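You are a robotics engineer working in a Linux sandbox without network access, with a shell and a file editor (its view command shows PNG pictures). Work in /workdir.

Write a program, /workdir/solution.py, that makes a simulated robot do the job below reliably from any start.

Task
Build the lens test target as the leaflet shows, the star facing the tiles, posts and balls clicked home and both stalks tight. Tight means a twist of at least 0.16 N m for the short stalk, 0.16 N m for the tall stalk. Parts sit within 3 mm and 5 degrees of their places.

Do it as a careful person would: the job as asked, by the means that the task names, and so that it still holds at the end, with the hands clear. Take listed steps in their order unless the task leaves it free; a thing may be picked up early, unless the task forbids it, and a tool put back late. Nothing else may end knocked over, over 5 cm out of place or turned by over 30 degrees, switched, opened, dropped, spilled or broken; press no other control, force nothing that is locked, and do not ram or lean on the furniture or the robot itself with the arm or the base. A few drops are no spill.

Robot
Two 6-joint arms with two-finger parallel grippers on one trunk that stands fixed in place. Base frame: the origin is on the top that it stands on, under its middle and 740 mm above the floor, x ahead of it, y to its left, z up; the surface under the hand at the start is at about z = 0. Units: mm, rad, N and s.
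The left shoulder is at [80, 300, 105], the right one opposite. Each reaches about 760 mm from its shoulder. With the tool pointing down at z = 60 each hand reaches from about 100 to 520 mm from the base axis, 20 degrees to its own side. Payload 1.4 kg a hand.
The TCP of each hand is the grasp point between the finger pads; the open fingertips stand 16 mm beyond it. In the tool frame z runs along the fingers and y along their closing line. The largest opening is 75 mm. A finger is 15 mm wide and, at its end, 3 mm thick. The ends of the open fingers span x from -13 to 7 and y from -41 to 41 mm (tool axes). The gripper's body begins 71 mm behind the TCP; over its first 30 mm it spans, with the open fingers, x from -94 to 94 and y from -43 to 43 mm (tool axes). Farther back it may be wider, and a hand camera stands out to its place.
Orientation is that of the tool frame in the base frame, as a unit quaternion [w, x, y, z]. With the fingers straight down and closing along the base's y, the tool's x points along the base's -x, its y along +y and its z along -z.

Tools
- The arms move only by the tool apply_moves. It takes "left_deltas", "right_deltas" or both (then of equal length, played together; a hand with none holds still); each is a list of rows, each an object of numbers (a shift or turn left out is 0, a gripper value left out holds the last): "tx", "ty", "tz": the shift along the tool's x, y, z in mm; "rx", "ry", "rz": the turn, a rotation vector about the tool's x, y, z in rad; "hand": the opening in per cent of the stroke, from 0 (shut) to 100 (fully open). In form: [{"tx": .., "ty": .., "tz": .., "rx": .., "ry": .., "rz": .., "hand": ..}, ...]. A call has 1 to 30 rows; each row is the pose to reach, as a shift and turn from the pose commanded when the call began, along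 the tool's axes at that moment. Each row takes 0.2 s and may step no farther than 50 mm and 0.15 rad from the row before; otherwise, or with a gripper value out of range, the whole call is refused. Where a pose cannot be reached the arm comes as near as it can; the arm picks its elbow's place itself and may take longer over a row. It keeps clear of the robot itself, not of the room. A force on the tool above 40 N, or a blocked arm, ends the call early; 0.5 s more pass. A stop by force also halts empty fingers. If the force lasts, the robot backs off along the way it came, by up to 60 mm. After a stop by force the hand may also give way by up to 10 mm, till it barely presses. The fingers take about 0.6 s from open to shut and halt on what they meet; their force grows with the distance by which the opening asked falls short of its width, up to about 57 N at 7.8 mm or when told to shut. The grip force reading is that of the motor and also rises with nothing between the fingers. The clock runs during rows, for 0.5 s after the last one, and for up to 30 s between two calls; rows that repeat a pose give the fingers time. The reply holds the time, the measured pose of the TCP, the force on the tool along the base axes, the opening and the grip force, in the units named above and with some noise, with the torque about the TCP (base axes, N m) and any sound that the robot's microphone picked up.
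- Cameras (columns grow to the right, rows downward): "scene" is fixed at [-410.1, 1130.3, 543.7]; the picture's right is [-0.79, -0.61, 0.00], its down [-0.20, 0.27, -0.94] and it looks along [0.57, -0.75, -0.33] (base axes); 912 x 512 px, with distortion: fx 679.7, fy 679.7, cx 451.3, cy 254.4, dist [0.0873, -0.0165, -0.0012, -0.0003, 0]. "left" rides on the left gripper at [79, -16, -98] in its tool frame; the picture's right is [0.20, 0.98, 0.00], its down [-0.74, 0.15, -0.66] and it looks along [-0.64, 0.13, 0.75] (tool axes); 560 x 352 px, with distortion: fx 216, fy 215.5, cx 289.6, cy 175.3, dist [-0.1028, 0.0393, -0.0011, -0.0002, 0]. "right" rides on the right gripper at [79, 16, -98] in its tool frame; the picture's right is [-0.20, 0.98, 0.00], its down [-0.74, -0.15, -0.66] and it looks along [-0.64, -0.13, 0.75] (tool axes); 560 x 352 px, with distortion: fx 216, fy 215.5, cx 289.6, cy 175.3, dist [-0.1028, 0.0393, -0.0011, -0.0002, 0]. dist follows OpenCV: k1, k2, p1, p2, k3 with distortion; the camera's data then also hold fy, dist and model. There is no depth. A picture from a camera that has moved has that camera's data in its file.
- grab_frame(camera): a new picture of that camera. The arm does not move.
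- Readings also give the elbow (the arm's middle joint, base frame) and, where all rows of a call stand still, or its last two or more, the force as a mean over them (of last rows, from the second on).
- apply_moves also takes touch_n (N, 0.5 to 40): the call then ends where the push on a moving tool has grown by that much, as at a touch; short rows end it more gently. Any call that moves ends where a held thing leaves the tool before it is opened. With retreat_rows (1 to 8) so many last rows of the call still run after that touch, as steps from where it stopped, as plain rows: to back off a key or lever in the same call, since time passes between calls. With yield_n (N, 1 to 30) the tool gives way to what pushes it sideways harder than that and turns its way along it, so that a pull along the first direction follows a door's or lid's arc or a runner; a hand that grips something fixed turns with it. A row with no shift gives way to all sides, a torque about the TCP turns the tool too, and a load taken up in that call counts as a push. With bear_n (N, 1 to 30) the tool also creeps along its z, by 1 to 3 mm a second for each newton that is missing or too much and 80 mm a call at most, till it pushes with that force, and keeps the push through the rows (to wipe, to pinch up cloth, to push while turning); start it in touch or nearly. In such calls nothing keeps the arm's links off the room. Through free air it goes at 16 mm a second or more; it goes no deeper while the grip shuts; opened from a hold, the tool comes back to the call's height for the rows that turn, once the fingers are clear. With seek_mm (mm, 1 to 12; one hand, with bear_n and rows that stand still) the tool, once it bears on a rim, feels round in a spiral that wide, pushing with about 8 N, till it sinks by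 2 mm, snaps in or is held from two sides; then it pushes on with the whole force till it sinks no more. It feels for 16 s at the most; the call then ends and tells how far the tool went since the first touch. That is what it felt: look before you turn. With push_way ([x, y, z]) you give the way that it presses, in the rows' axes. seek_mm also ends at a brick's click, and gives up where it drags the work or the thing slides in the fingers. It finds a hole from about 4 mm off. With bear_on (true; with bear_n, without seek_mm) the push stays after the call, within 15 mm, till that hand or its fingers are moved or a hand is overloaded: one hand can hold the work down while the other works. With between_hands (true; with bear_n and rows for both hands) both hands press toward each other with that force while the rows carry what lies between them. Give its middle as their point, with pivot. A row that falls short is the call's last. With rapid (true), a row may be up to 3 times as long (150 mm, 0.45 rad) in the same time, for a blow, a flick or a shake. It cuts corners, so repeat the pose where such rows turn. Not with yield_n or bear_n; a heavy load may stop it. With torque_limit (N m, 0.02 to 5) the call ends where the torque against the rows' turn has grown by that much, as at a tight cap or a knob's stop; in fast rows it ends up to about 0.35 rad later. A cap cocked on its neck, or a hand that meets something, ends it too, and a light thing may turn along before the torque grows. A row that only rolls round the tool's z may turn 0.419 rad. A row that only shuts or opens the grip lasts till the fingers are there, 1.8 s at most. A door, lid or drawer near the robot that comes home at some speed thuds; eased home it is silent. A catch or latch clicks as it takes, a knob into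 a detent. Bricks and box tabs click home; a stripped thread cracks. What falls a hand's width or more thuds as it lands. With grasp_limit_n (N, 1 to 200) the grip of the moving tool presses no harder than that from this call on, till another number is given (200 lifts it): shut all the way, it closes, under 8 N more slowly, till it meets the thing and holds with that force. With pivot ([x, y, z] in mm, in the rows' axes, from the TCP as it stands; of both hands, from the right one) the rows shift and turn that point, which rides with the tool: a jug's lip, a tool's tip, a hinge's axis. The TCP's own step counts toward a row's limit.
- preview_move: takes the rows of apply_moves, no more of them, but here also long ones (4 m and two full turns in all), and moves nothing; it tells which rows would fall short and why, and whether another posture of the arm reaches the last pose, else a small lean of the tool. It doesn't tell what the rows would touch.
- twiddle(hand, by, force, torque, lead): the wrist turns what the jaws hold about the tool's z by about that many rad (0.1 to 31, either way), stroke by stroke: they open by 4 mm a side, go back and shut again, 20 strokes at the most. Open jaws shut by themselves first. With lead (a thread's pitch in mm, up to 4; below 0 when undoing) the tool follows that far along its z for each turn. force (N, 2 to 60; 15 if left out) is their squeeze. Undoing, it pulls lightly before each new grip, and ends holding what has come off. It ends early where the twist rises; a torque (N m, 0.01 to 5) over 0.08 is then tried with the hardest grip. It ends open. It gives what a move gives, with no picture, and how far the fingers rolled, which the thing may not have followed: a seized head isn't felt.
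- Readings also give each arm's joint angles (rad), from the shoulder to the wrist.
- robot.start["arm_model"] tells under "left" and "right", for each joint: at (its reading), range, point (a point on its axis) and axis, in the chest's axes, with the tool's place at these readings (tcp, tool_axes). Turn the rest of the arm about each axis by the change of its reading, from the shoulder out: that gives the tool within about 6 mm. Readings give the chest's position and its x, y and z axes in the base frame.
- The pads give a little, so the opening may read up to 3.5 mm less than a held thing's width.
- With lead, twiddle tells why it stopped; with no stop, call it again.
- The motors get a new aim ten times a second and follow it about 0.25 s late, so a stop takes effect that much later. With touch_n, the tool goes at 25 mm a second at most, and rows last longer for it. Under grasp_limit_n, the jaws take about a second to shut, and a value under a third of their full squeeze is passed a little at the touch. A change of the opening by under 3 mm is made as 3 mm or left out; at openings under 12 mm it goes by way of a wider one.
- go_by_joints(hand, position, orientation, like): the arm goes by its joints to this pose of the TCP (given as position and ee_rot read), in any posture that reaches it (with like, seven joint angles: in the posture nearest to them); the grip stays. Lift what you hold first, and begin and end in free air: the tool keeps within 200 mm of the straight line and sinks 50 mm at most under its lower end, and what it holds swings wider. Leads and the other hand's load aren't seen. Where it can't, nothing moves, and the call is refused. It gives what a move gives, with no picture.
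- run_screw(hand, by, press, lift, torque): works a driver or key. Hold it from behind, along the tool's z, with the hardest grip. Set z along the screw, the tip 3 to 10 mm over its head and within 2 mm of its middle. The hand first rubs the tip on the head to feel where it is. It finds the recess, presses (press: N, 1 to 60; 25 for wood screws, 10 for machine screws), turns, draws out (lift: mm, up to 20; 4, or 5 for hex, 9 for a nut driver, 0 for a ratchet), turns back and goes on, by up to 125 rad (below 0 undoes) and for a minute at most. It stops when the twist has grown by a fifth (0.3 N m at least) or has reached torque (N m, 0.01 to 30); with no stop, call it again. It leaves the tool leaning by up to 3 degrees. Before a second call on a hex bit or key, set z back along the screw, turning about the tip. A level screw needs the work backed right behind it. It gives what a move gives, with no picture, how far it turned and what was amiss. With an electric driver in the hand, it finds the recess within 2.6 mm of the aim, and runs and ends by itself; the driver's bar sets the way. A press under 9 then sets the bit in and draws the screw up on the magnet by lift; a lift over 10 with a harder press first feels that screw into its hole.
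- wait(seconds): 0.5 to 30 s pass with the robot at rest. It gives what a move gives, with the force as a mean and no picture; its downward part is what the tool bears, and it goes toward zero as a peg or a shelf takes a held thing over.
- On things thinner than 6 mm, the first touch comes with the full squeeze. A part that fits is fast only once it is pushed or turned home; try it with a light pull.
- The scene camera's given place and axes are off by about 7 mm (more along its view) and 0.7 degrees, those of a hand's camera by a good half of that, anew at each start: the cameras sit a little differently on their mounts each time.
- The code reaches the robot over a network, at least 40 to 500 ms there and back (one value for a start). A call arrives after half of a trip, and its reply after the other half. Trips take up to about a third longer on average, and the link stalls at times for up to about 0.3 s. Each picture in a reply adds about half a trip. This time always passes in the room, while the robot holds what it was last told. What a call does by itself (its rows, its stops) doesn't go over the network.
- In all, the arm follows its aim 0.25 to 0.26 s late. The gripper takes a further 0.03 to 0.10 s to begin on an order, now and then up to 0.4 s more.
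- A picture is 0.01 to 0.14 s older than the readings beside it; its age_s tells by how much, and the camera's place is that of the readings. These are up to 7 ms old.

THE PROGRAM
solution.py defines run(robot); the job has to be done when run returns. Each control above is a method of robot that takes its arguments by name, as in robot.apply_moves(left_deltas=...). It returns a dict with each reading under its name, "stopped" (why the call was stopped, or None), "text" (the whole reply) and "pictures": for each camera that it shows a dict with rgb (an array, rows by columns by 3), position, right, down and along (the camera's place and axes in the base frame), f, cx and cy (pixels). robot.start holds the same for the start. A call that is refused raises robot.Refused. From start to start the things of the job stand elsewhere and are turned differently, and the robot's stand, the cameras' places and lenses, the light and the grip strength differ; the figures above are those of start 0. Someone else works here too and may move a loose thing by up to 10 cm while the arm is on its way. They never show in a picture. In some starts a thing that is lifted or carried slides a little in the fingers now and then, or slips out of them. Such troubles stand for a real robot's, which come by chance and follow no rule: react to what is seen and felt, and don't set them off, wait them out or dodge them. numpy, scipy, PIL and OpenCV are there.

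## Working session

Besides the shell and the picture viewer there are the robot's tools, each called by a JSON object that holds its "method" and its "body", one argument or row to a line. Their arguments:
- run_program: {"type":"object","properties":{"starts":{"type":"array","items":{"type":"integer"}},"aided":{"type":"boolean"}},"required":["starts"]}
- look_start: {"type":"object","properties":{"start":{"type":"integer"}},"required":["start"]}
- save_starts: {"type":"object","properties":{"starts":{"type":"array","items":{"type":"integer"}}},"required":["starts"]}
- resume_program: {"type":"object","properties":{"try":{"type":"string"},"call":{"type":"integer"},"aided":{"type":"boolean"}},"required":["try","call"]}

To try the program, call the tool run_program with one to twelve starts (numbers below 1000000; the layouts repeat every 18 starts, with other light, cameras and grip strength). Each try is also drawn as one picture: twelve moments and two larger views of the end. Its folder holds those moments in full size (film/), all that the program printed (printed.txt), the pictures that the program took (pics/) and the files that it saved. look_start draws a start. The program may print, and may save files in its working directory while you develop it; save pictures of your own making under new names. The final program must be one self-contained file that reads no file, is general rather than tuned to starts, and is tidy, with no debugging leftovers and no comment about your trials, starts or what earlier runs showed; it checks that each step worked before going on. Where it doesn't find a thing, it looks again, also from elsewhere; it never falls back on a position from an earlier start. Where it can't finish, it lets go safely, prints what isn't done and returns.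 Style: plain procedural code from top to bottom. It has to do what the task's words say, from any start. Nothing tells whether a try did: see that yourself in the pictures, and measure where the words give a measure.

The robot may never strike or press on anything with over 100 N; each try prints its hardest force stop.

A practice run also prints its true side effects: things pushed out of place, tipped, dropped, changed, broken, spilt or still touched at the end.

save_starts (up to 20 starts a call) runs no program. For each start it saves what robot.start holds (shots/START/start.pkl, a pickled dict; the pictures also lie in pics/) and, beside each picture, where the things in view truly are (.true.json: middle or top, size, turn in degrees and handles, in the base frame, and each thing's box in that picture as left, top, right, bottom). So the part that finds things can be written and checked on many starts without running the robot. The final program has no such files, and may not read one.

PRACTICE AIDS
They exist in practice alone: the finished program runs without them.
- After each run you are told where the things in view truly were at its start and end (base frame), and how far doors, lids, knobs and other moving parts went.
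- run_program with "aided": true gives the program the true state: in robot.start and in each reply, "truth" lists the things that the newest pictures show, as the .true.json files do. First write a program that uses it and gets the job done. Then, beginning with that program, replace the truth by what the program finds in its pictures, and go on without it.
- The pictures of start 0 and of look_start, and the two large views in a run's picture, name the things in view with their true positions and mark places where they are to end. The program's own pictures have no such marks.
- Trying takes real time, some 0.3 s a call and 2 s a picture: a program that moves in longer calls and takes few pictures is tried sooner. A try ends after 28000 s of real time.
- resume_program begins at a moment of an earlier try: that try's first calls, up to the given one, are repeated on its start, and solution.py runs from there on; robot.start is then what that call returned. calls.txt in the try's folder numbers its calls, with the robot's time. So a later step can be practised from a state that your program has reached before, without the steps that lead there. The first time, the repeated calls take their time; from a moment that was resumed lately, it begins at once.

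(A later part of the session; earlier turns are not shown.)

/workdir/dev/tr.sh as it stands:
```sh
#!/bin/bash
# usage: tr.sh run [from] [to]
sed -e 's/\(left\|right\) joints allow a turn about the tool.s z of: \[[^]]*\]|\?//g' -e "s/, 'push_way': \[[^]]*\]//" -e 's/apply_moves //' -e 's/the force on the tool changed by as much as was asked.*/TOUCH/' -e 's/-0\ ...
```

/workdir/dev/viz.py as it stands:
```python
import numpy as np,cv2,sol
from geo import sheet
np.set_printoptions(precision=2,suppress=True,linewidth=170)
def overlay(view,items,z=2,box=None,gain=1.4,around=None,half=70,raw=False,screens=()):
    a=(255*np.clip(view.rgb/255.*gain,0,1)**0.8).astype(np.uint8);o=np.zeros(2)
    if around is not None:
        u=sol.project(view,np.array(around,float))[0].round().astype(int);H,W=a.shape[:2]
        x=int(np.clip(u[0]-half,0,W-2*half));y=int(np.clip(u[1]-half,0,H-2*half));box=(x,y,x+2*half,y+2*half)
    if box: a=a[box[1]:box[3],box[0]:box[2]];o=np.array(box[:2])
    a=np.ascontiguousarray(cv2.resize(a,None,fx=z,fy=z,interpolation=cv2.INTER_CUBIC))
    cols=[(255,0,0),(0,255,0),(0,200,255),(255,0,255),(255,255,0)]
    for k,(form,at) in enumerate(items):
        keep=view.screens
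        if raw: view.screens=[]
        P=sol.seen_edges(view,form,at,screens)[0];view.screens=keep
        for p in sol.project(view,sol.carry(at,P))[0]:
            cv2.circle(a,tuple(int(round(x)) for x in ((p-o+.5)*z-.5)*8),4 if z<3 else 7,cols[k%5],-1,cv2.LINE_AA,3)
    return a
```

```bash
cd /workdir/src; cat 82_* 86_*
```

```text
# ---------------------------------------------------------------- seeing what a hand holds

def nearest_alike(part, at, other):
    """Of the poses in which the part fills the same place, the one that is turned most like another."""
    if part.form.round_z:
        return pose(at[:3, 3], swing(other[:3, 2], at[:3, 2]) @ other[:3, :3])
    poses = turned_alike(part, at)
    return poses[np.linalg.norm(gap(poses, other)[:, 3:], axis=1).argmin()]


def slides_of(part, tool, at):
    """Poses to which a held part may have swung or slid between the pads: near ones and far ones."""
    down = tool[:3, :3] @ unit(0.01 * EZ - tool[2, :3] * [1, 0, 1])
    hinge = pose(carry(at, BALL_MIDDLE * EZ) if part.kind == "ball" else tool[:3, 3])
    swung = hinge @ spin(tool[:3, 1], np.array([0, -7, 7, -20, 20, -35, 35, -50, 50]) * DEG) @ inverse(hinge) @ at
    far = swung[3:] if part.kind == "ball" else [shifted(start, slide * down) for start in swung[:3] for slide in (14, 20, 26)]
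    return [*swung[:3], *(shifted(at, slide * down) for slide in (-4, 4, 9))], far


def fit_held(world, arm, views, tool):
    """Finds how the part sits in the fingers of a hand at this tool pose, also if it has slid there.
    The hand's own camera sees the chart edge on, which is too little to tell a slide."""
    part, screens, expected = arm.load, known_things(world), tool @ arm.taken
    result = fit_print(views, tool @ arm.grasp, screens) if part.kind == "chart" else None
    if result: trace("print", result.support, result.count, gap(result.at, tool @ arm.grasp) / [1, 1, 1, DEG, DEG, DEG])  # dev
    if result and result.support > 0.7:
        arm.grasp = arm.taken = inverse(tool) @ result.at
        return
    axes = np.kron(np.eye(2), tool[:3, :3])
    held = axes @ belief((2, 0.5, 2), (1, 3, 1)) @ axes.T if len(views) > 1 else belief(0.5, 0.6)
    result = fit_shape(part.form, tool @ arm.grasp, views, (4, 3, 2, 2), held, expected, screens)
    free = axes @ belief((5, 0.5, 5), (25, 25, 25) if part.kind == "ball" else (1, 10, 1)) @ axes.T
    nears, fars = slides_of(part, tool, expected)
    slid = fits(part.form, nears, views, (7, 5, 3, 2), free, expected, screens) if part.kind != "chart" or len(views) > 1 else result
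    if part.kind not in ("tile", "chart"):
        far = fits(part.form, fars, views, (7, 5, 3, 2), free, None, screens)
        trace("far", far.support, gap(far.at, expected) / [1, 1, 1, DEG, DEG, DEG])  # dev
        slid = far if far.support > slid.support + 0.08 else slid
    trace("in hand", result.support, result.count, gap(result.at, expected) / [1, 1, 1, DEG, DEG, DEG], "free", slid.support, gap(slid.at, expected) / [1, 1, 1, DEG, DEG, DEG], view=views[0], items=[(part.form, slid.at), (part.form, result.at)])  # dev
    if slid.support > max(result.support + 0.03 if len(views) > 1 else result.support * 1.15 + 0.08, 0.3):
        result, arm.taken = slid, inverse(tool) @ slid.at
        trace("SLID")  # dev
    arm.grasp = inverse(tool) @ result.at


def gauge(world):
    """The base with the posts and stalks that stand in it."""
    standing = [part for part in world.parts if part.placed and part.kind in ("post", "stalk")]
    solids = BASE.solids + [moved(piece, part.seat[:3, 3]) for part in standing for piece in part.form.solids]
    return shape(solids, BASE.rims), [(part.form, part.at) for part in world.parts if part.at is not None and part not in standing]


def fit_gauge(world, view):
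    """Fits the base in a view: near where the arm's readings put it and, failing that, as if it had been pushed aside."""
    form, screens = gauge(world)
    screens += [(arm.load.form, held_pose(arm)) for arm in world.arms.values() if arm.load]
    middle = world.base @ pose(form.centre)
    lever = carried_over(middle[:3, 3] - view.at[:3, 3])
    doubt = lever @ np.linalg.inv(belief(2, 0.5)) @ lever.T
    result = fit_shape(form, world.base, [view], (6, 4, 3, 2, 2), np.linalg.inv(doubt), None, screens)
    for enough, spread, count in ((0.65, doubt, 10), (0.5, doubt + np.diag([8, 8, 0, 0, 0, 2.5 * DEG]) ** 2, 30)):
        if result.support < enough and (result.count > 150 or spread is doubt):
            starts = nudge(middle, world.dice.multivariate_normal(np.zeros(6), 1.5 * spread, count)) @ pose(-form.centre)
            again = fits(form, [result.at, *starts], [view], (6, 4, 3, 2, 2), np.linalg.inv(spread), world.base, screens)
            result = again if spread is doubt or again.support > 0.55 else result
    trace("base", result.support, result.count, gap(result.at, world.base) / [1, 1, 1, DEG, DEG, DEG], view=view, items=[(form, result.at)])  # dev
    return result


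def move_base(world, views, slide):
    """Slides the base and what stands in it. The mat and what lies on it go along, if the views show that."""
    trace("BASE MOVED", slide / [1, 1, 1, DEG, DEG, DEG])  # dev
    change = nudge(world.base, slide * [1, 1, 0, 0, 0, 1]) @ inverse(world.base)
    stayed, went = (fit_shape(MAT, at, views, (3, 2), belief(1, 0.2), None, [(BASE, change @ world.base)]).support
                    for at in (world.mat, change @ world.mat))
    for part in world.parts:
        if part.at is not None and (part.placed or went > stayed and floor_at(world, part.at[:3, 3]) > 0):
            part.at = change @ part.at
    world.base, world.mat = change @ world.base, change @ world.mat if went > stayed else world.mat
    world.floors = floors_of(world)


def find_base(world):
    """Looks for the base anew after it went astray."""
    views = look_round(world, carry(world.base, 30 * EZ))
    starts = nudge(guess_base(views), world.dice.normal(size=(40, 6)) * [7, 7, 0, 0, 0, 3 * DEG])
    result = fits(gauge(world)[0], [world.base, *starts], views, (10, 7, 5, 3, 2), belief((15, 15, 0.5), (0.1, 0.1, 6)))
    trace("find base", result.support)  # dev
    if result.support < 0.4:
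        raise Failed("the base is nowhere to be seen")
    move_base(world, views, gap(result.at, world.base))
    world.astray = False


def anchor(world, views):
    """Corrects the views' poses by where they show the base, and gives the first one's correction.
    The arms' calibration learns from them."""
    results = [fit_gauge(world, view) for view in views]
    if any(result.count > 200 for result in results) and all(result.support < 0.36 for result in results):
        world.astray = True
        raise Failed("the base is not where it was")
    good = [(view, result) for view, result in zip(views, results) if result.support > 0.55 and result.count > 120]
    slide = np.median([gap(result.at, world.base) for _, result in good] or [np.zeros(6)], 0)
    if np.linalg.norm(slide * [1, 1, 0, 0, 0, 150]) > 4.5:
        move_base(world, views, slide)
    for view, result in good:
        sightings = world.arms[view.hand].sightings
        if all(np.abs(old.joints - view.joints).max() > 0.15 for old in sightings):
            sightings.append(Record(joints=view.joints, play=view.play, base=world.base, seen=inverse(view.at) @ result.at,
                                    noise=np.linalg.inv(result.info + belief(15, 3))))
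    patches = [world.base @ inverse(result.at) if result.support > 0.3 else np.eye(4) for result in results]
    for view, patch in zip(views, patches):
        view.at, view.screens[0] = patch @ view.at, (view.screens[0][0], patch @ view.screens[0][1])
    return patches[0] if views else np.eye(4)
# ---------------------------------------------------------------- putting a part down or in

# For each kind of part: how deep it is first lowered into its seat, and how deep it has to get to count as entered.
PROBES = {"tile": (8, 1.5), "post": (9, 4.5), "chart": (7, 2.5), "rail": (8, 3.5), "ramp": (8, 1.5), "stalk": (THREAD_LEAD_IN, 3.25),
          "ball": (8.5, 4.25)}
LEAST_SWEEP = 15 * DEG


def aim_held(world, arm, at, pace=4):
    """In touch with something: aims the held part at a true pose."""
    drive_to(world, arm, at @ inverse(arm.grasp), pace)


def set_down(world, arm, planned):
    """Puts the held part on the table: at the planned spot, if there is one and the hand reaches it, else at a free one.
    Where the fingers are in the way, it is let go a little above the spot."""
    part, best, drops = arm.load, (np.inf, None), np.array([0, 5, 10, 20])
    spots = (spot for rest in part.rests for spot in itertools.islice(free_spots(world, part, rest), 60))
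    for spot in itertools.chain([] if planned is None else [planned], spots):
        poses = turned_alike(part, spot) if part.form.round_z else spot[None]
        poses = shifted(poses[:, None], drops[:, None] * EZ).reshape(-1, 4, 4)
        costs = put_costs(world, arm, part, holding(arm), poses, HOVER)[:, 0] + np.resize(drops, len(poses))
        best = min(best, (costs.min(), poses[costs.argmin()]), key=lambda pair: pair[0])
        if best[0] < (10 if spot is planned else 2.5):
            break
    cost, spot = best
    if not np.isfinite(cost):
        raise Failed(f"there is no place to put the {part.name} down")
    carry_to(world, arm, shifted(spot, HOVER * EZ))
    check_hold(world, arm)
    for height in (4, -2):
        creep(world, arm, shifted(spot, height * EZ))
    aim_held(world, arm, shifted(spot, max(height_over(arm, spot), 0) * EZ))
    part.at, part.lost = settled(world, part, let_go(world, arm)), False


def witness_merits(world, arm, cameras):
    """How well each pose of the other hand's camera shows the held part's foot and the base, across the holding hand's line of sight."""
    other, part, at, merits = world.arms[OTHER[arm.name]], arm.load, held_pose(arm), []
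    blind, foot = unit((tool_now(arm) @ arm.mount)[:3, 3] - at[:3, 3]), part_spheres(part.form, at)[:, :3]
    foot = foot[foot[:, 2] < foot[:, 2].min() + (90 if part.kind == "chart" else 30)]
    points, globes = np.vstack([foot, carry(world.base, BASE.point[::20])]), [(shape([s]), at) for s in part.form.solids if s.ball]
    screens = arm_shapes(arm) + world.trunk + loose_things(world) + globes
    for camera in cameras:
        sight, local = camera[:3, 3] - at[:3, 3], carry(inverse(camera), points)
        seen = unscreened(Record(at=camera), points, screens + [(fingers(other.name, 13), camera @ inverse(other.mount))])
        seen &= (np.abs(local[:, :2]) < local[:, 2:] * (1.1, 0.75)).all(1)
        across = 1 - max((unit(sight) @ blind) ** 2, (unit(sight) @ at[:3, 1]) ** 2 * (part.kind == "rail"))
        if part.kind == "chart":
            across = np.interp(-unit(sight) @ at[:3, 0], (0.35, 0.6, 0.8, 1), (0, 1, 1, 0.6))
        slant = np.interp(unit(sight)[2], (0.15, 0.4, 0.6, 1), (0.1, 1, 1, 0.2))
        merits.append(seen[:len(foot)].mean() ** 3 * (0.2 + seen[len(foot):].mean()) * across * slant / np.linalg.norm(sight))
    return merits


def call_witness(world, arm):
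    """Brings the other hand's camera to where it shows best what the holding hand's camera cannot, clear of that hand's way down."""
    other, part, at = world.arms[OTHER[arm.name]], arm.load, held_pose(arm)
    joints, cameras = viewpoints(world, other, at[:3, 3], 185, 400, 1200, 30 * DEG)
    lowered = [(form, shifted(place, -share * (ENTRY[part.kind] + HOVER) * EZ))
               for form, place in arm_shapes(arm, BERTH) + [(part.form, at)] for share in (0.5, 1)]
    clear = arm_room(other, joints, hand_spheres(other.name, 13), lowered) > 12 if len(joints) else []
    for index in np.argsort(witness_merits(world, arm, cameras[clear]))[::-1][:3]:
        with contextlib.suppress(NoWay):
            travel(world, other, joints[clear][index], 13)
            return [other]
    return []


def line_up(world, arm, seat, witnesses):
    """Looks at the held part and its seat (a pose on the base). Gives the seat's pose as this arm's readings have it."""
    views = [snap(world, one) for one in [arm] + witnesses]
    patch = anchor(world, views)
    fit_held(world, arm, views, patch @ tool_now(arm))
    if witnesses: trace("witness", view=views[1], items=[(gauge(world)[0], world.base), (arm.load.form, patch @ held_pose(arm))])  # dev
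    return inverse(patch) @ nearest_alike(arm.load, world.base @ seat, patch @ held_pose(arm))


def height_over(arm, seat):
    """How high the held part is over its seat, with what the links give way unread under its push."""
    at, (_, points, axes) = held_pose(arm), arm_chain(arm.name, arm.joints)
    give = (np.cross(at[:3, 3] - points, EZ) * axes).sum(1) ** 2 @ LINK_GIVE / 1000
    trace("over", gap(at, seat) / [1, 1, 1, DEG, DEG, DEG], "F", arm.force, "->", at[2, 3] - seat[2, 3] + give * max(arm.force[2] - 2, 0))  # dev
    return at[2, 3] - seat[2, 3] + give * max(arm.force[2] - 2, 0)


def creep(world, arm, at):
    """Lowers the held part to a pose, mending half of what it is off, as the arm's steps scatter."""
    miss = gap(at, held_pose(arm))
    trace("  creep", miss / [1, 1, 1, DEG, DEG, DEG])  # dev
    glide(world, arm, nudge(held_pose(arm), miss * [0.6, 0.6, 1, 0.7, 0.7, 0.7]) @ inverse(arm.grasp), 3)


def foot_height(arm, seat):
    """How high the highest corner of the held part's foot is over its seat; inf if a corner is off to a side."""
    corners = oblong(0, 0, 0, *(arm.load.form.high - arm.load.form.low)[:2])
    misses = carry(held_pose(arm), corners) - carry(seat, corners)
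    trace("foot", misses[:, 2], np.abs(misses[:, :2]).max(0))  # dev
    return misses[:, 2].max() if np.abs(misses[:, :2]).max() < 4.5 else np.inf


def turning_rows(arm, at, angle):
    """Rows of joints that turn the held part clockwise about its axis, from a pose on."""
    curve = joints_for(arm, at @ spin(EZ, -np.linspace(0, angle, 36)) @ inverse(arm.grasp), arm.play)[0]
    return np.vstack([curve[0], spaced(arm, curve, 10)])


def enter(world, arm, goal, entry):
    """Lowers the held part a little way into the mouth of its seat, and tells whether it got there.
    A stalk that hangs on its stud is turned to and fro, so that it slips on."""
    depth, enough = PROBES[arm.load.kind]
    glide(world, arm, shifted(goal, (entry + 8) * EZ) @ inverse(arm.grasp))
    for height in (6, 4, 2, -depth):
        if arm.force[2] > 16:
            return False
        creep(world, arm, shifted(goal, (entry + height) * EZ))
    if arm.load.kind == "stalk" and height_over(arm, goal) > entry - enough:
        rows = turning_rows(arm, shifted(goal, (entry - depth) * EZ), LEAST_SWEEP)
        send(world, arm, np.vstack(2 * [rows, rows[::-1]]), start=arm.aim)
    return height_over(arm, goal) < entry - enough


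def sink(world, arm, goal, entry):
    """Takes the entered part down as far as it goes, and eases the hand. Posts and balls are pressed to make them click."""
    part, snaps = arm.load, world.snaps
    for height in np.linspace(held_pose(arm)[2, 3] - goal[2, 3], -2.5, 2 + int(entry / 24))[1:]:
        aim_held(world, arm, shifted(goal, height * EZ))
        if height_over(arm, goal) > max(height, 0) + 5:
            break
    if part.kind in FASTENINGS:
        press(world, arm, goal @ inverse(arm.grasp), goal[:3, 3], (5, 10, 14, 18, 22) if part.kind == "post" else (5, 10))
        part.fast = world.snaps > snaps
    elif height_over(arm, goal) > 4:
        stuck = shifted(goal, height_over(arm, goal) * EZ)
        press(world, arm, stuck @ inverse(arm.grasp), stuck[:3, 3], (3, 6))
    left = 0 if part.kind in FASTENINGS else max(held_pose(arm)[2, 3] - goal[2, 3], 0)
    aim_held(world, arm, shifted(goal, left * EZ), 8)


def try_seat(world, arm, seat, goal, entry, witnesses):
    """One try to get the held part home. As parts can swing in the fingers unfelt, pictures have the last word."""
    part = arm.load
    if not enter(world, arm, goal, entry):
        return False
    if part.kind == "stalk":
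        return True
    if part.kind == "chart":
        goal = line_up(world, arm, seat, witnesses)
        if foot_height(arm, goal) > entry - PROBES["chart"][1]:
            return False
    sink(world, arm, goal, entry)
    if part.fast or part.kind == "tile" and height_over(arm, goal) < 3.3:
        return True
    return foot_height(arm, line_up(world, arm, seat, witnesses)) < 0.65 * entry


def insert(world, arm, seat):
    """Lowers the held part into its seat; seat may be a pose above it, from which the part slides home.
    Where it meets the rim, both hands look again and it is tried a little to each side.
    Gives the seat's pose as the arm's readings have it."""
    part, witnesses = arm.load, []
    entry = (world.base @ part.seat)[2, 3] + ENTRY[part.kind] - seat[2, 3]
    carry_to(world, arm, shifted(seat, (entry + HOVER) * EZ))
    seat = inverse(world.base) @ seat
    for attempt in range(16):
        if attempt in (6, 11) or not witnesses and attempt in (0, 1, 3)[part.kind == "tile":]:
            witnesses = call_witness(world, arm) or witnesses
        goal = line_up(world, arm, seat, witnesses)
        aside = 0.6 * np.sqrt(max(attempt - 1, 0)) * np.array([np.cos(2.4 * attempt), np.sin(2.4 * attempt), np.sin(1.7 * attempt)])
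        aside *= 0.5 if part.kind == "chart" else 1
        if try_seat(world, arm, seat, nudge(goal, np.r_[aside[:2], 0, 0, 0, 0.4 * aside[2] / part.form.radius]), entry, witnesses):
            return goal
        aim_held(world, arm, shifted(goal, (max(entry + 2, height_over(arm, goal)) + 6) * EZ), 6)
    raise Failed(f"the {part.name} does not go in")


def roll_range(world, arm, seat):
    """The longest run of clockwise turns of a stalk on its stud that the hand can follow."""
    turns = -np.arange(144) * 5 * DEG
    free = put_costs(world, arm, arm.load, holding(arm), seat @ spin(EZ, turns[:72]), STUD_HEIGHT + HOVER)[:, 0] < 4
    runs = [list(run) for clear, run in itertools.groupby(range(144), lambda index: free[index % 72]) if clear]
    return turns[max(runs, key=len, default=[0])[:36]]


def screw_on(world, arm, seat):
    """Sets the held stalk on its stud and screws it down by its shaft, stroke by stroke, till the twist rises twice in a row."""
    turns, other = roll_range(at_rest(world), arm, seat), world.arms[OTHER[arm.name]]
    trace("range", turns[[0, -1]] / DEG)  # dev
    if np.ptp(turns) < LEAST_SWEEP:
        raise Failed(f"there is no room to turn the {arm.load.name}")
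    goal = insert(world, arm, seat @ spin(EZ, turns[0]))
    goal = shifted(goal, (STUD_HEIGHT - THREAD_LEAD_IN) * EZ)
    aim_held(world, arm, goal)
    with contextlib.suppress(NoWay):
        travel(world, other, mirrored(other.name, PARKED))
    rows, opening, stops = turning_rows(arm, goal, np.ptp(turns)), arm.width + 9, 0
    for turned in np.arange(0, 7, np.ptp(turns) / (2 * np.pi)):
        reply = retrace(world, arm, rows, **({"torque_limit": 0.18} if turned > 3 else {}))
        trace("stroke", turned, reply[arm.name + "_moment"][2], reply["stopped"], gap(held_pose(arm), goal)[:3], arm.force)  # dev
        stops = stops + 1 if reply["stopped"] else 0
        if stops == 2:
            break
        set_fingers(world, arm, opening)
        retrace(world, arm, rows[::-1])
        set_fingers(world, arm, 0)
```

```bash
cd /workdir/dev; W=170 ./tr.sh 033_start41 329 427 | grep -v creep | head -90
```

```text
329 == saved star chart
329 PLAN star chart right 6.64 meet [0 -69.4 53.8] [0.0 0.5 -0.9]
329 get clear 2
335 spot star chart 0.27 0.88 [1.3 -0.8 0.3 -1.1 -3.0 0] <v71>
336   settle [-1.2 0 2.6] [-0.6 -0.6 -0.3]
337   settle [-0.9 -0.4 1.2] [0.0 0 -0.2]
338    > {'touch_n': 12} F [3.9 -0.5 0.4] w 20.40 
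338   settle [1.3 0.8 -1.2] [-0.1 -0.1 0.2]
339   settle [0.0 -1.0 -0.7] [0.1 0 0]
342 in hand 0.81 79 [-0.2 0.2 0.3 -0.2 0 0] free 0.81 [-0.2 0.2 0.3 -0.2 0 0] <v72>
344 in hand 0.74 79 [0.2 -0.1 0.6 0.4 -0.1 -0.4] free 0.74 [0.2 -0.1 0.6 0.4 -0.1 -0.4] <v73>
347 spot star chart 0.18 0.75 [-1.0 1.9 -0.4 0.8 -0.5 1.1] <v74>
348   settle [-0.6 0.2 -0.4] [-0.2 0.4 0.5]
349    > {'touch_n': 12} F [-0.6 1.0 0.6] w 19.70 
349   settle [-0.1 0.4 0] [0.1 0.1 0.1]
354 in hand 0.64 114 [0.6 -0.8 -0.9 -0.5 0.4 -0.2] free 0.64 [0.6 -0.8 -0.9 -0.5 0.4 -0.2] <v75>
359 base 0.83 41 [0 0.2 -0.2 0 -0.1 0.1] <v76>
359 base 0.75 582 [-0.1 0.2 0.6 -0.1 -0.1 0.1] <v77>
359 print 0.86 576 [2.3 1.4 -0.5 0.7 -1.0 0.6]
359 witness <v78>
364 over [0.4 -1.8 100.7 -0.7 -0.8 -0.2] F [5.9 -0.1 4.9] -> 102.42
364 over [0.4 -1.8 100.7 -0.7 -0.8 -0.2] F [5.9 -0.1 4.9] -> 102.42
367 base 0.74 12 [5.6 -0.3 -0.4 0 -0.3 0.7] <v79>
367 base 0.76 580 [-0.1 0.5 0.7 0 -0.1 0] <v80>
367 print 0.85 575 [5.0 0.3 0.5 -0.1 -0.3 0.5]
367 witness <v81>
372 over [0.5 -1.2 101.1 -0.4 -0.4 -0.2] F [7.2 1.3 6.1] -> 103.52
372 over [0.5 -1.2 101.1 -0.4 -0.4 -0.2] F [7.2 1.3 6.1] -> 103.52
375 base 0.74 56 [-0.6 1.5 -0.8 0.2 -0.1 -0.1] <v82>
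375 base 0.76 585 [-0.1 0.5 0.8 0 -0.1 0] <v83>
375 print 0.87 574 [-4.4 1.7 -1.3 0.2 0.3 -0.3]
375 witness <v84>
380 over [0.4 -2.2 101.3 -0.9 -0.2 -0.5] F [6.2 -0.6 5.8] -> 103.53
380 over [0.4 -2.5 101.3 -0.9 -0.2 -0.5] F [6.2 -0.6 5.8] -> 103.53
383 base 0.71 28 [-0.7 0 -0.2 0 0 0] <v85>
383 base 0.76 580 [0.2 0 0.6 -0.1 -0.1 0] <v86>
383 print 0.84 575 [-0.2 -1.1 0.6 -0.2 0.1 0.1]
383 witness <v87>
388 over [0.6 -1.8 101.6 -0.9 -0.6 -0.3] F [6.4 0 5.5] -> 103.61
388 over [0.9 -1.5 101.6 -0.9 -0.6 -0.4] F [6.4 0 5.5] -> 103.61
391 base 0.76 33 [-0.7 0.1 -0.6 0.1 -0.1 0] <v88>
391 base 0.77 582 [0.1 -0.1 0.6 -0.1 -0.1 0] <v89>
391 print 0.83 576 [-1.5 -1.2 0.3 -0.2 -0.1 -0.7]
391 witness <v90>
396 over [0.8 -0.9 100.9 -0.5 -0.6 0.1] F [7.2 0.6 6.0] -> 103.26
396 over [0.3 -1.0 100.9 -0.5 -0.6 0.1] F [7.2 0.6 6.0] -> 103.26
399 base 0.86 27 [-0.6 -0.2 -0.5 0 -0.1 0.1] <v91>
399 base 0.76 579 [0.1 -0.1 0.8 -0.1 -0.1 0] <v92>
399 print 0.86 576 [1.2 0.6 -0.5 0.2 -0.1 0.5]
399 witness <v93>
404 over [-0.8 -2.2 101.9 -0.5 0 -0.3] F [1.8 2.2 5.1] -> 103.68
404 over [-0.3 -2.5 101.9 -0.5 0 -0.2] F [1.8 2.2 5.1] -> 103.68
408 base 0.72 28 [-0.9 -0.3 -0.3 0 -0.1 0] <v94>
408 base 0.72 490 [0.5 -0.8 0.5 -0.2 0 -0.1] <v95>
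408 print 0.85 575 [-2.2 -1.2 0.8 -0.2 0.6 -0.7]
408 witness <v96>
413 over [1.1 -0.1 97.6 0 -0.4 0.1] F [6.7 -1.3 2.1] -> 97.63
415 base 0.79 33 [-0.3 -1.0 0.1 -0.1 0 0.2] <v97>
415 base 0.72 468 [0.5 -0.9 0.4 -0.2 0 -0.2] <v98>
415 print 0.88 591 [0.5 -0.6 -0.6 0 -0.2 0.3]
415 witness <v99>
415 foot [96.6 96.8 96.8 96.6] [0.9 0.3]
416 over [0.1 0 77.7 0 -0.2 0.2] F [5.2 -1.3 2.9] -> 78.18
417 over [0.6 0.2 57.1 0 -0.2 0.2] F [6.6 -0.4 2.4] -> 57.36
418 over [0.1 -1.0 37.0 -0.1 -0.2 0.2] F [6.1 -0.5 1.6] -> 36.98
419 over [-0.1 -0.6 18.6 -0.1 -0.3 0.2] F [6.7 0 1.9] -> 18.59
420 over [0.2 -0.9 0.2 -0.1 -0.5 0.2] F [0.4 1.9 2.7] -> 0.59
420 over [0.2 -0.9 0.2 -0.1 -0.5 0.2] F [0.4 1.9 2.7] -> 0.59
423 base 0.64 261 [-0.5 -0.5 0.3 0.3 0.3 0] <v100>
423 base 0.69 334 [0.6 -0.5 0.7 -0.1 0 -0.1] <v101>
423 print 0.96 475 [0.0 0.3 0.6 0.3 0.2 -0.2]
423 witness <v102>
423 foot [2.5 2.0 2.0 2.5] [0.7 0.6]
427 base 0.68 243 [0.3 0.4 0.4 0.3 0.2 0.1] <v103>
427 base 0.68 323 [0.6 -0.4 0.6 -0.1 0 -0.2] <v104>
427 seated star chart 0.95 517 <v105>
427 miss star chart [-0.2 -0.7 0 0.2 -0.5 0.3]
427 == saved rail
427 PLAN rail right 2.97 direct [0 -51.8 14.8] [0.0 0.6 -0.8]
427 get clear 2
```

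```bash
cd /workdir/dev; W=170 ./tr.sh 033_start42 315 427 | grep -v creep | head -100
```

```text
315 == saved star chart
315 PLAN star chart right 6.25 meet [0 -69.4 53.8] [0.0 0.5 -0.9]
315 get clear 2
320 spot star chart 0.29 0.91 [0.4 -0.6 0 -0.8 -1.8 0.2] <v67>
321   settle [0.2 -1.2 1.0] [-0.3 -0.3 -0.4]
322    > {'touch_n': 12} F [4.9 -0.9 0.9] w 20.50 
322   settle [1.2 0.1 0] [-0.2 0.2 0]
325 in hand 0.93 69 [0.1 0 0.1 0 0.1 -0.1] free 0.93 [0.1 0 0.1 0 0.1 -0.1] <v68>
327 in hand 0.69 67 [0 0 0.1 0 0.1 -0.1] free 0.69 [0 0 0.1 0 0.1 -0.1] <v69>
329 spot star chart 0.19 0.84 [-0.2 1.0 -0.4 0.3 -0.1 0.5] <v70>
330   settle [0.9 -1.5 -0.8] [0.1 -0.1 -0.4]
331   settle [0.3 -1.0 0.1] [0.0 -0.1 -0.4]
332    > {'touch_n': 12} F [-0.9 0.1 1.0] w 19.50 
332   settle [-0.1 0.1 -0.5] [0.1 0.4 0.3]
338 in hand 0.67 124 [1.0 -0.3 -0.8 -0.2 -0.1 0.2] free 0.67 [1.0 -0.3 -0.8 -0.2 -0.1 0.2] <v71>
343 base 0.88 29 [-0.3 -0.7 0.1 -0.1 0 0.2] <v72>
343 base 0.72 494 [0.9 -1.5 0.1 0 -0.2 -0.2] <v73>
343 print 0.82 575 [1.0 2.3 0 0.5 -0.4 0.5]
343 witness <v74>
348 over [-1.3 -2.6 100.9 -1.0 -0.2 -0.6] F [5.0 2.9 7.3] -> 104.05
348 over [-1.3 -2.6 100.9 -1.0 -0.2 -0.6] F [5.0 2.9 7.3] -> 104.05
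351 base 0.67 27 [-0.9 -0.1 -0.1 0 0.1 0] <v75>
351 base 0.72 490 [0.9 -1.5 0.3 -0.1 -0.2 -0.2] <v76>
351 print 0.80 574 [0.2 0.6 -0.1 0 0.2 0.1]
351 witness <v77>
356 over [0.2 -1.5 101.2 -0.6 -0.6 -0.3] F [4.6 3.5 6.7] -> 103.96
356 over [0.2 -1.5 101.2 -0.6 -0.6 -0.3] F [4.6 3.5 6.7] -> 103.96
359 base 0.81 35 [-0.6 -0.2 0.2 -0.1 0 0.1] <v78>
359 base 0.73 498 [0.8 -1.4 0.2 0 -0.2 -0.2] <v79>
359 print 0.81 573 [-0.2 0.1 0.3 0 -0.1 0]
359 witness <v80>
364 over [-0.5 -1.1 101.5 -0.7 -0.2 -0.3] F [5.9 1.8 5.8] -> 103.78
364 over [-0.5 -1.4 101.5 -0.7 -0.2 -0.3] F [5.9 1.8 5.8] -> 103.78
367 base 0.79 31 [-1.4 -0.4 -0.2 0 0 0] <v81>
367 base 0.71 498 [0.6 -1.7 0.2 -0.1 -0.1 -0.1] <v82>
367 print 0.81 574 [-0.5 -0.1 0.2 0 0.1 -0.1]
367 witness <v83>
372 over [0 -1.5 101.8 -0.8 -0.2 -0.2] F [5.7 1.4 6.5] -> 104.49
372 over [0.2 -1.2 101.8 -0.8 -0.2 -0.3] F [5.7 1.4 6.5] -> 104.49
375 base 0.83 31 [-0.8 -0.2 -0.5 0 0 0.1] <v84>
375 base 0.72 497 [0.6 -1.7 0.2 -0.1 -0.1 -0.1] <v85>
375 print 0.81 573 [0.4 -0.2 -0.5 0 -0.1 0]
375 witness <v86>
380 over [0.1 -1.9 101.8 -0.8 -0.6 -0.3] F [4.0 2.3 6.5] -> 104.44
380 over [-0.4 -2.0 101.8 -0.8 -0.6 -0.2] F [4.0 2.3 6.5] -> 104.44
383 base 0.83 31 [-1.2 -0.6 -0.1 0 0 0.1] <v87>
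383 base 0.72 491 [0.6 -1.7 0.3 -0.1 -0.1 -0.1] <v88>
383 print 0.81 574 [-0.1 0.6 0.1 0 0 0.1]
383 witness <v89>
388 over [-0.6 -0.8 101.5 -0.4 -0.1 0] F [6.5 2.1 8.4] -> 105.23
388 over [-0.1 -1.2 101.5 -0.4 -0.1 0.1] F [6.5 2.1 8.4] -> 105.23
392 base 0.89 31 [-1.0 -0.4 -0.1 0 0.1 0.1] <v90>
392 base 0.73 543 [0.6 -1.0 -0.1 -0.1 -0.1 -0.2] <v91>
392 print 0.80 570 [-0.1 -0.8 -0.1 -0.1 0 -0.2]
392 witness <v92>
397 over [-0.1 -2.2 101.5 -0.8 -0.6 0] F [7.3 0.5 6.3] -> 104.10
397 over [-0.2 -1.6 101.5 -0.8 -0.6 -0.1] F [7.3 0.5 6.3] -> 104.10
400 base 0.82 33 [-0.8 -0.4 -0.2 0 0.1 0.1] <v93>
400 base 0.74 544 [0.7 -1.3 -0.1 -0.1 -0.1 -0.1] <v94>
400 print 0.81 570 [0.0 -0.3 -0.2 0 -0.1 -0.1]
400 witness <v95>
405 over [-0.7 -2.4 101.7 -0.8 -0.3 -0.3] F [0.9 2.4 4.8] -> 103.40
405 over [-1.0 -3.0 101.7 -0.8 -0.3 -0.4] F [0.9 2.4 4.8] -> 103.40
408 base 0.82 31 [-0.7 -0.5 0 0 0 0.1] <v96>
408 base 0.73 538 [0.8 -1.4 -0.1 -0.1 -0.1 -0.2] <v97>
408 print 0.82 570 [-0.8 -0.8 0.6 -0.1 0.2 -0.4]
408 witness <v98>
413 over [-0.2 1.0 95.4 0.4 0.2 0] F [6.2 0.8 3.4] -> 96.24
415 base 0.85 42 [-0.4 -1.0 0.3 -0.1 0 0.1] <v99>
415 base 0.72 515 [0.8 -1.4 0 -0.1 -0.1 -0.2] <v100>
415 print 0.84 568 [0.2 -0.5 -0.5 0 0 0.1]
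415 witness <v101>
415 foot [94.0 95.1 95.2 94.0] [0.9 1.3]
416 over [0.6 0.8 72.5 0.3 0.2 0.2] F [2.8 -1.5 0.2] -> 72.52
417 over [0.4 1.6 54.3 0.3 0 0.1] F [5.6 -1.0 1.8] -> 54.32
418 over [0.4 1.3 34.7 0.3 0 0.1] F [6.6 -0.6 1.0] -> 34.70
419 over [0.9 0.4 17.9 0.2 0 0.1] F [1.4 1.0 1.3] -> 17.89
420 over [0.7 -0.8 -1.1 0 -0.2 0] F [3.7 1.3 2.4] -> -0.87
420 over [0.7 -0.8 -1.1 0 -0.2 0] F [3.7 1.3 2.4] -> -0.87
423 base 0.72 275 [-0.3 -0.6 0.6 0.2 0.3 0.1] <v102>
423 base 0.69 392 [0.6 -0.6 0.1 0 -0.3 -0.2] <v103>
423 print 0.91 468 [0.1 0.4 0.3 0.4 0.3 0.1]
423 witness <v104>
423 foot [-0.2 0 0 -0.2] [1.0 0.3]
427 base 0.75 258 [0.3 0.5 0.9 0.2 0.2 0.2] <v105>
427 base 0.72 402 [0.6 -0.6 0.2 0 -0.3 -0.2] <v106>
427 seated star chart 0.92 515 <v107>
427 miss star chart [0.6 -0.2 -0.5 0.1 0 0.2]
427 == saved rail
427 PLAN rail left 1.87 direct [0.0 -7.8 14.8] [0 0.6 -0.8]
```

```bash
cd /workdir/dev; W=170 ./tr.sh 033_start42 343 414 | grep -E "creep|over" | uniq | head -70
```

```text
344   creep [-0.2 -1.7 0.2 -0.7 -0.2 -0.2]
345   creep [-0.1 -0.6 -0.4 0 0 0]
346   creep [-0.1 -0.3 -2.6 0.1 0.2 0.1]
347   creep [-0.2 0.5 -10.9 0.2 0.2 0.2]
348 over [-1.3 -2.6 100.9 -1.0 -0.2 -0.6] F [5.0 2.9 7.3] -> 104.05
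352   creep [0.6 0.7 0.4 0 -0.3 0.1]
353   creep [0.2 0.5 -1.9 0.1 -0.2 0.1]
354   creep [2.0 0 -1.4 0 -0.5 0.1]
355   creep [0.8 -0.6 -10.0 -0.1 0.1 0.1]
356 over [0.2 -1.5 101.2 -0.6 -0.6 -0.3] F [4.6 3.5 6.7] -> 103.96
360   creep [-0.6 -0.6 -0.4 -0.2 0 -0.1]
361   creep [-0.8 -0.8 -2.5 -0.2 0 -0.1]
362   creep [0.8 -1.1 -0.1 -0.4 -0.6 -0.2]
363   creep [1.1 -1.0 -8.0 -0.2 -0.3 -0.3]
364 over [-0.5 -1.1 101.5 -0.7 -0.2 -0.3] F [5.9 1.8 5.8] -> 103.78
364 over [-0.5 -1.4 101.5 -0.7 -0.2 -0.3] F [5.9 1.8 5.8] -> 103.78
368   creep [0.6 -0.9 -1.4 -0.3 -0.2 0]
369   creep [1.4 -0.7 -1.3 -0.4 -0.5 0]
370   creep [1.2 -0.8 0.1 -0.3 -0.3 0.1]
371   creep [0.3 -0.8 -9.4 -0.2 0 0]
372 over [0 -1.5 101.8 -0.8 -0.2 -0.2] F [5.7 1.4 6.5] -> 104.49
372 over [0.2 -1.2 101.8 -0.8 -0.2 -0.3] F [5.7 1.4 6.5] -> 104.49
376   creep [0.2 0.2 -1.9 0.2 -0.1 -0.1]
377   creep [2.2 -0.5 1.0 -0.1 -0.8 -0.1]
378   creep [0.6 -0.1 -3.5 -0.1 -0.3 -0.1]
379   creep [1.0 -0.7 -9.6 -0.2 -0.3 -0.1]
380 over [0.1 -1.9 101.8 -0.8 -0.6 -0.3] F [4.0 2.3 6.5] -> 104.44
380 over [-0.4 -2.0 101.8 -0.8 -0.6 -0.2] F [4.0 2.3 6.5] -> 104.44
384   creep [-1.4 -0.3 -1.8 0 0.2 0.1]
385   creep [0.7 -0.2 0.8 -0.3 -0.4 0.2]
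386   creep [1.0 -0.3 -0.9 -0.1 -0.4 0]
387   creep [0.4 -0.2 -10.2 -0.2 -0.2 -0.1]
388 over [-0.6 -0.8 101.5 -0.4 -0.1 0] F [6.5 2.1 8.4] -> 105.23
388 over [-0.1 -1.2 101.5 -0.4 -0.1 0.1] F [6.5 2.1 8.4] -> 105.23
393   creep [0.7 -0.2 0.6 -0.1 -0.4 -0.2]
394   creep [-0.2 -0.4 -3.5 0 0.3 0.1]
395   creep [0.9 -0.8 0.2 -0.3 -0.3 0.2]
396   creep [0.9 -0.8 -8.8 -0.3 -0.3 0.2]
397 over [-0.1 -2.2 101.5 -0.8 -0.6 0] F [7.3 0.5 6.3] -> 104.10
397 over [-0.2 -1.6 101.5 -0.8 -0.6 -0.1] F [7.3 0.5 6.3] -> 104.10
401   creep [-0.6 0.2 -1.6 0.2 0.3 0]
402   creep [0.6 0.3 -2.7 0 0 0]
403   creep [1.1 -0.5 -1.1 -0.2 -0.5 -0.1]
404   creep [1.7 -0.5 -8.4 -0.3 -0.7 -0.1]
405 over [-0.7 -2.4 101.7 -0.8 -0.3 -0.3] F [0.9 2.4 4.8] -> 103.40
405 over [-1.0 -3.0 101.7 -0.8 -0.3 -0.4] F [0.9 2.4 4.8] -> 103.40
409   creep [0.6 -0.9 1.0 -0.4 -0.3 -0.2]
410   creep [-0.1 -0.5 -1.6 -0.2 0.1 -0.2]
411   creep [-0.8 -1.2 -1.3 -0.3 -0.1 -0.2]
412   creep [0 -0.8 -9.8 -0.2 0.1 0]
413 over [-0.2 1.0 95.4 0.4 0.2 0] F [6.2 0.8 3.4] -> 96.24
```

```bash
cd /workdir/dev; python3 show.py 033_start42 v77 v98 -z 2>&1 | tail -2; cat show.py | head -50
```

```text
                        ~~~~~^^^
IndexError: pop from empty list
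# usage: show.py run v1 v2 ... [-z zoom] [-c cols] [-crop]
import sys,pickle,glob,__main__
import sol
from sol import *
from viz import *
forms={p.name:p.form for p in new_parts()};forms['BASE']=BASE
def load(run,k):
    d,tool,items=pickle.load(open(glob.glob(f'/workdir/runs/{run}*/v/{k}.pkl')[0],'rb'))
    v=Record(**d);v.screens=[(fingers(v.hand,v.width),tool)];v.blockers=[]
    return v,[(forms[f] if isinstance(f,str) else f,at) for f,at in items],tool
if __name__=='__main__':
    a=sys.argv[2:];z=1.5;c=2;crop=0;raw=False;ks=[]
    while a:
        x=a.pop(0)
        if x=='-z': z=float(a.pop(0))
        elif x=='-c': c=int(a.pop(0))
        elif x=='-crop': crop=int(a.pop(0))
        elif x=='-raw': raw=True
        else: ks.append(x)
    ims=[]
    for k in ks:
        run=sys.argv[1]
        if ':' in k: run,k=k.split(':')
        v,items,tool=load(run,k)
        im=overlay(v,[] if raw else items,z=z,around=carry(items[-1][1],items[-1][0].centre) if crop else None,half=crop,screens=items[-1:] if False else ())
        cv2.putText(im,k,(4,16),0,.6,(255,255,0),2);ims.append(im)
    sheet(ims,c)
```

```bash
cd /workdir/runs; for d in 032_* 033_*; do echo $d; grep -h "twists" $d/printed.txt | cut -c1-120; done | head -120
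```

```text
032_start36
032_start37
032_start38
032_start39
032_start40
032_start46
033_start41
033_start42
033_start43
033_start55
033_start56
033_start57
```

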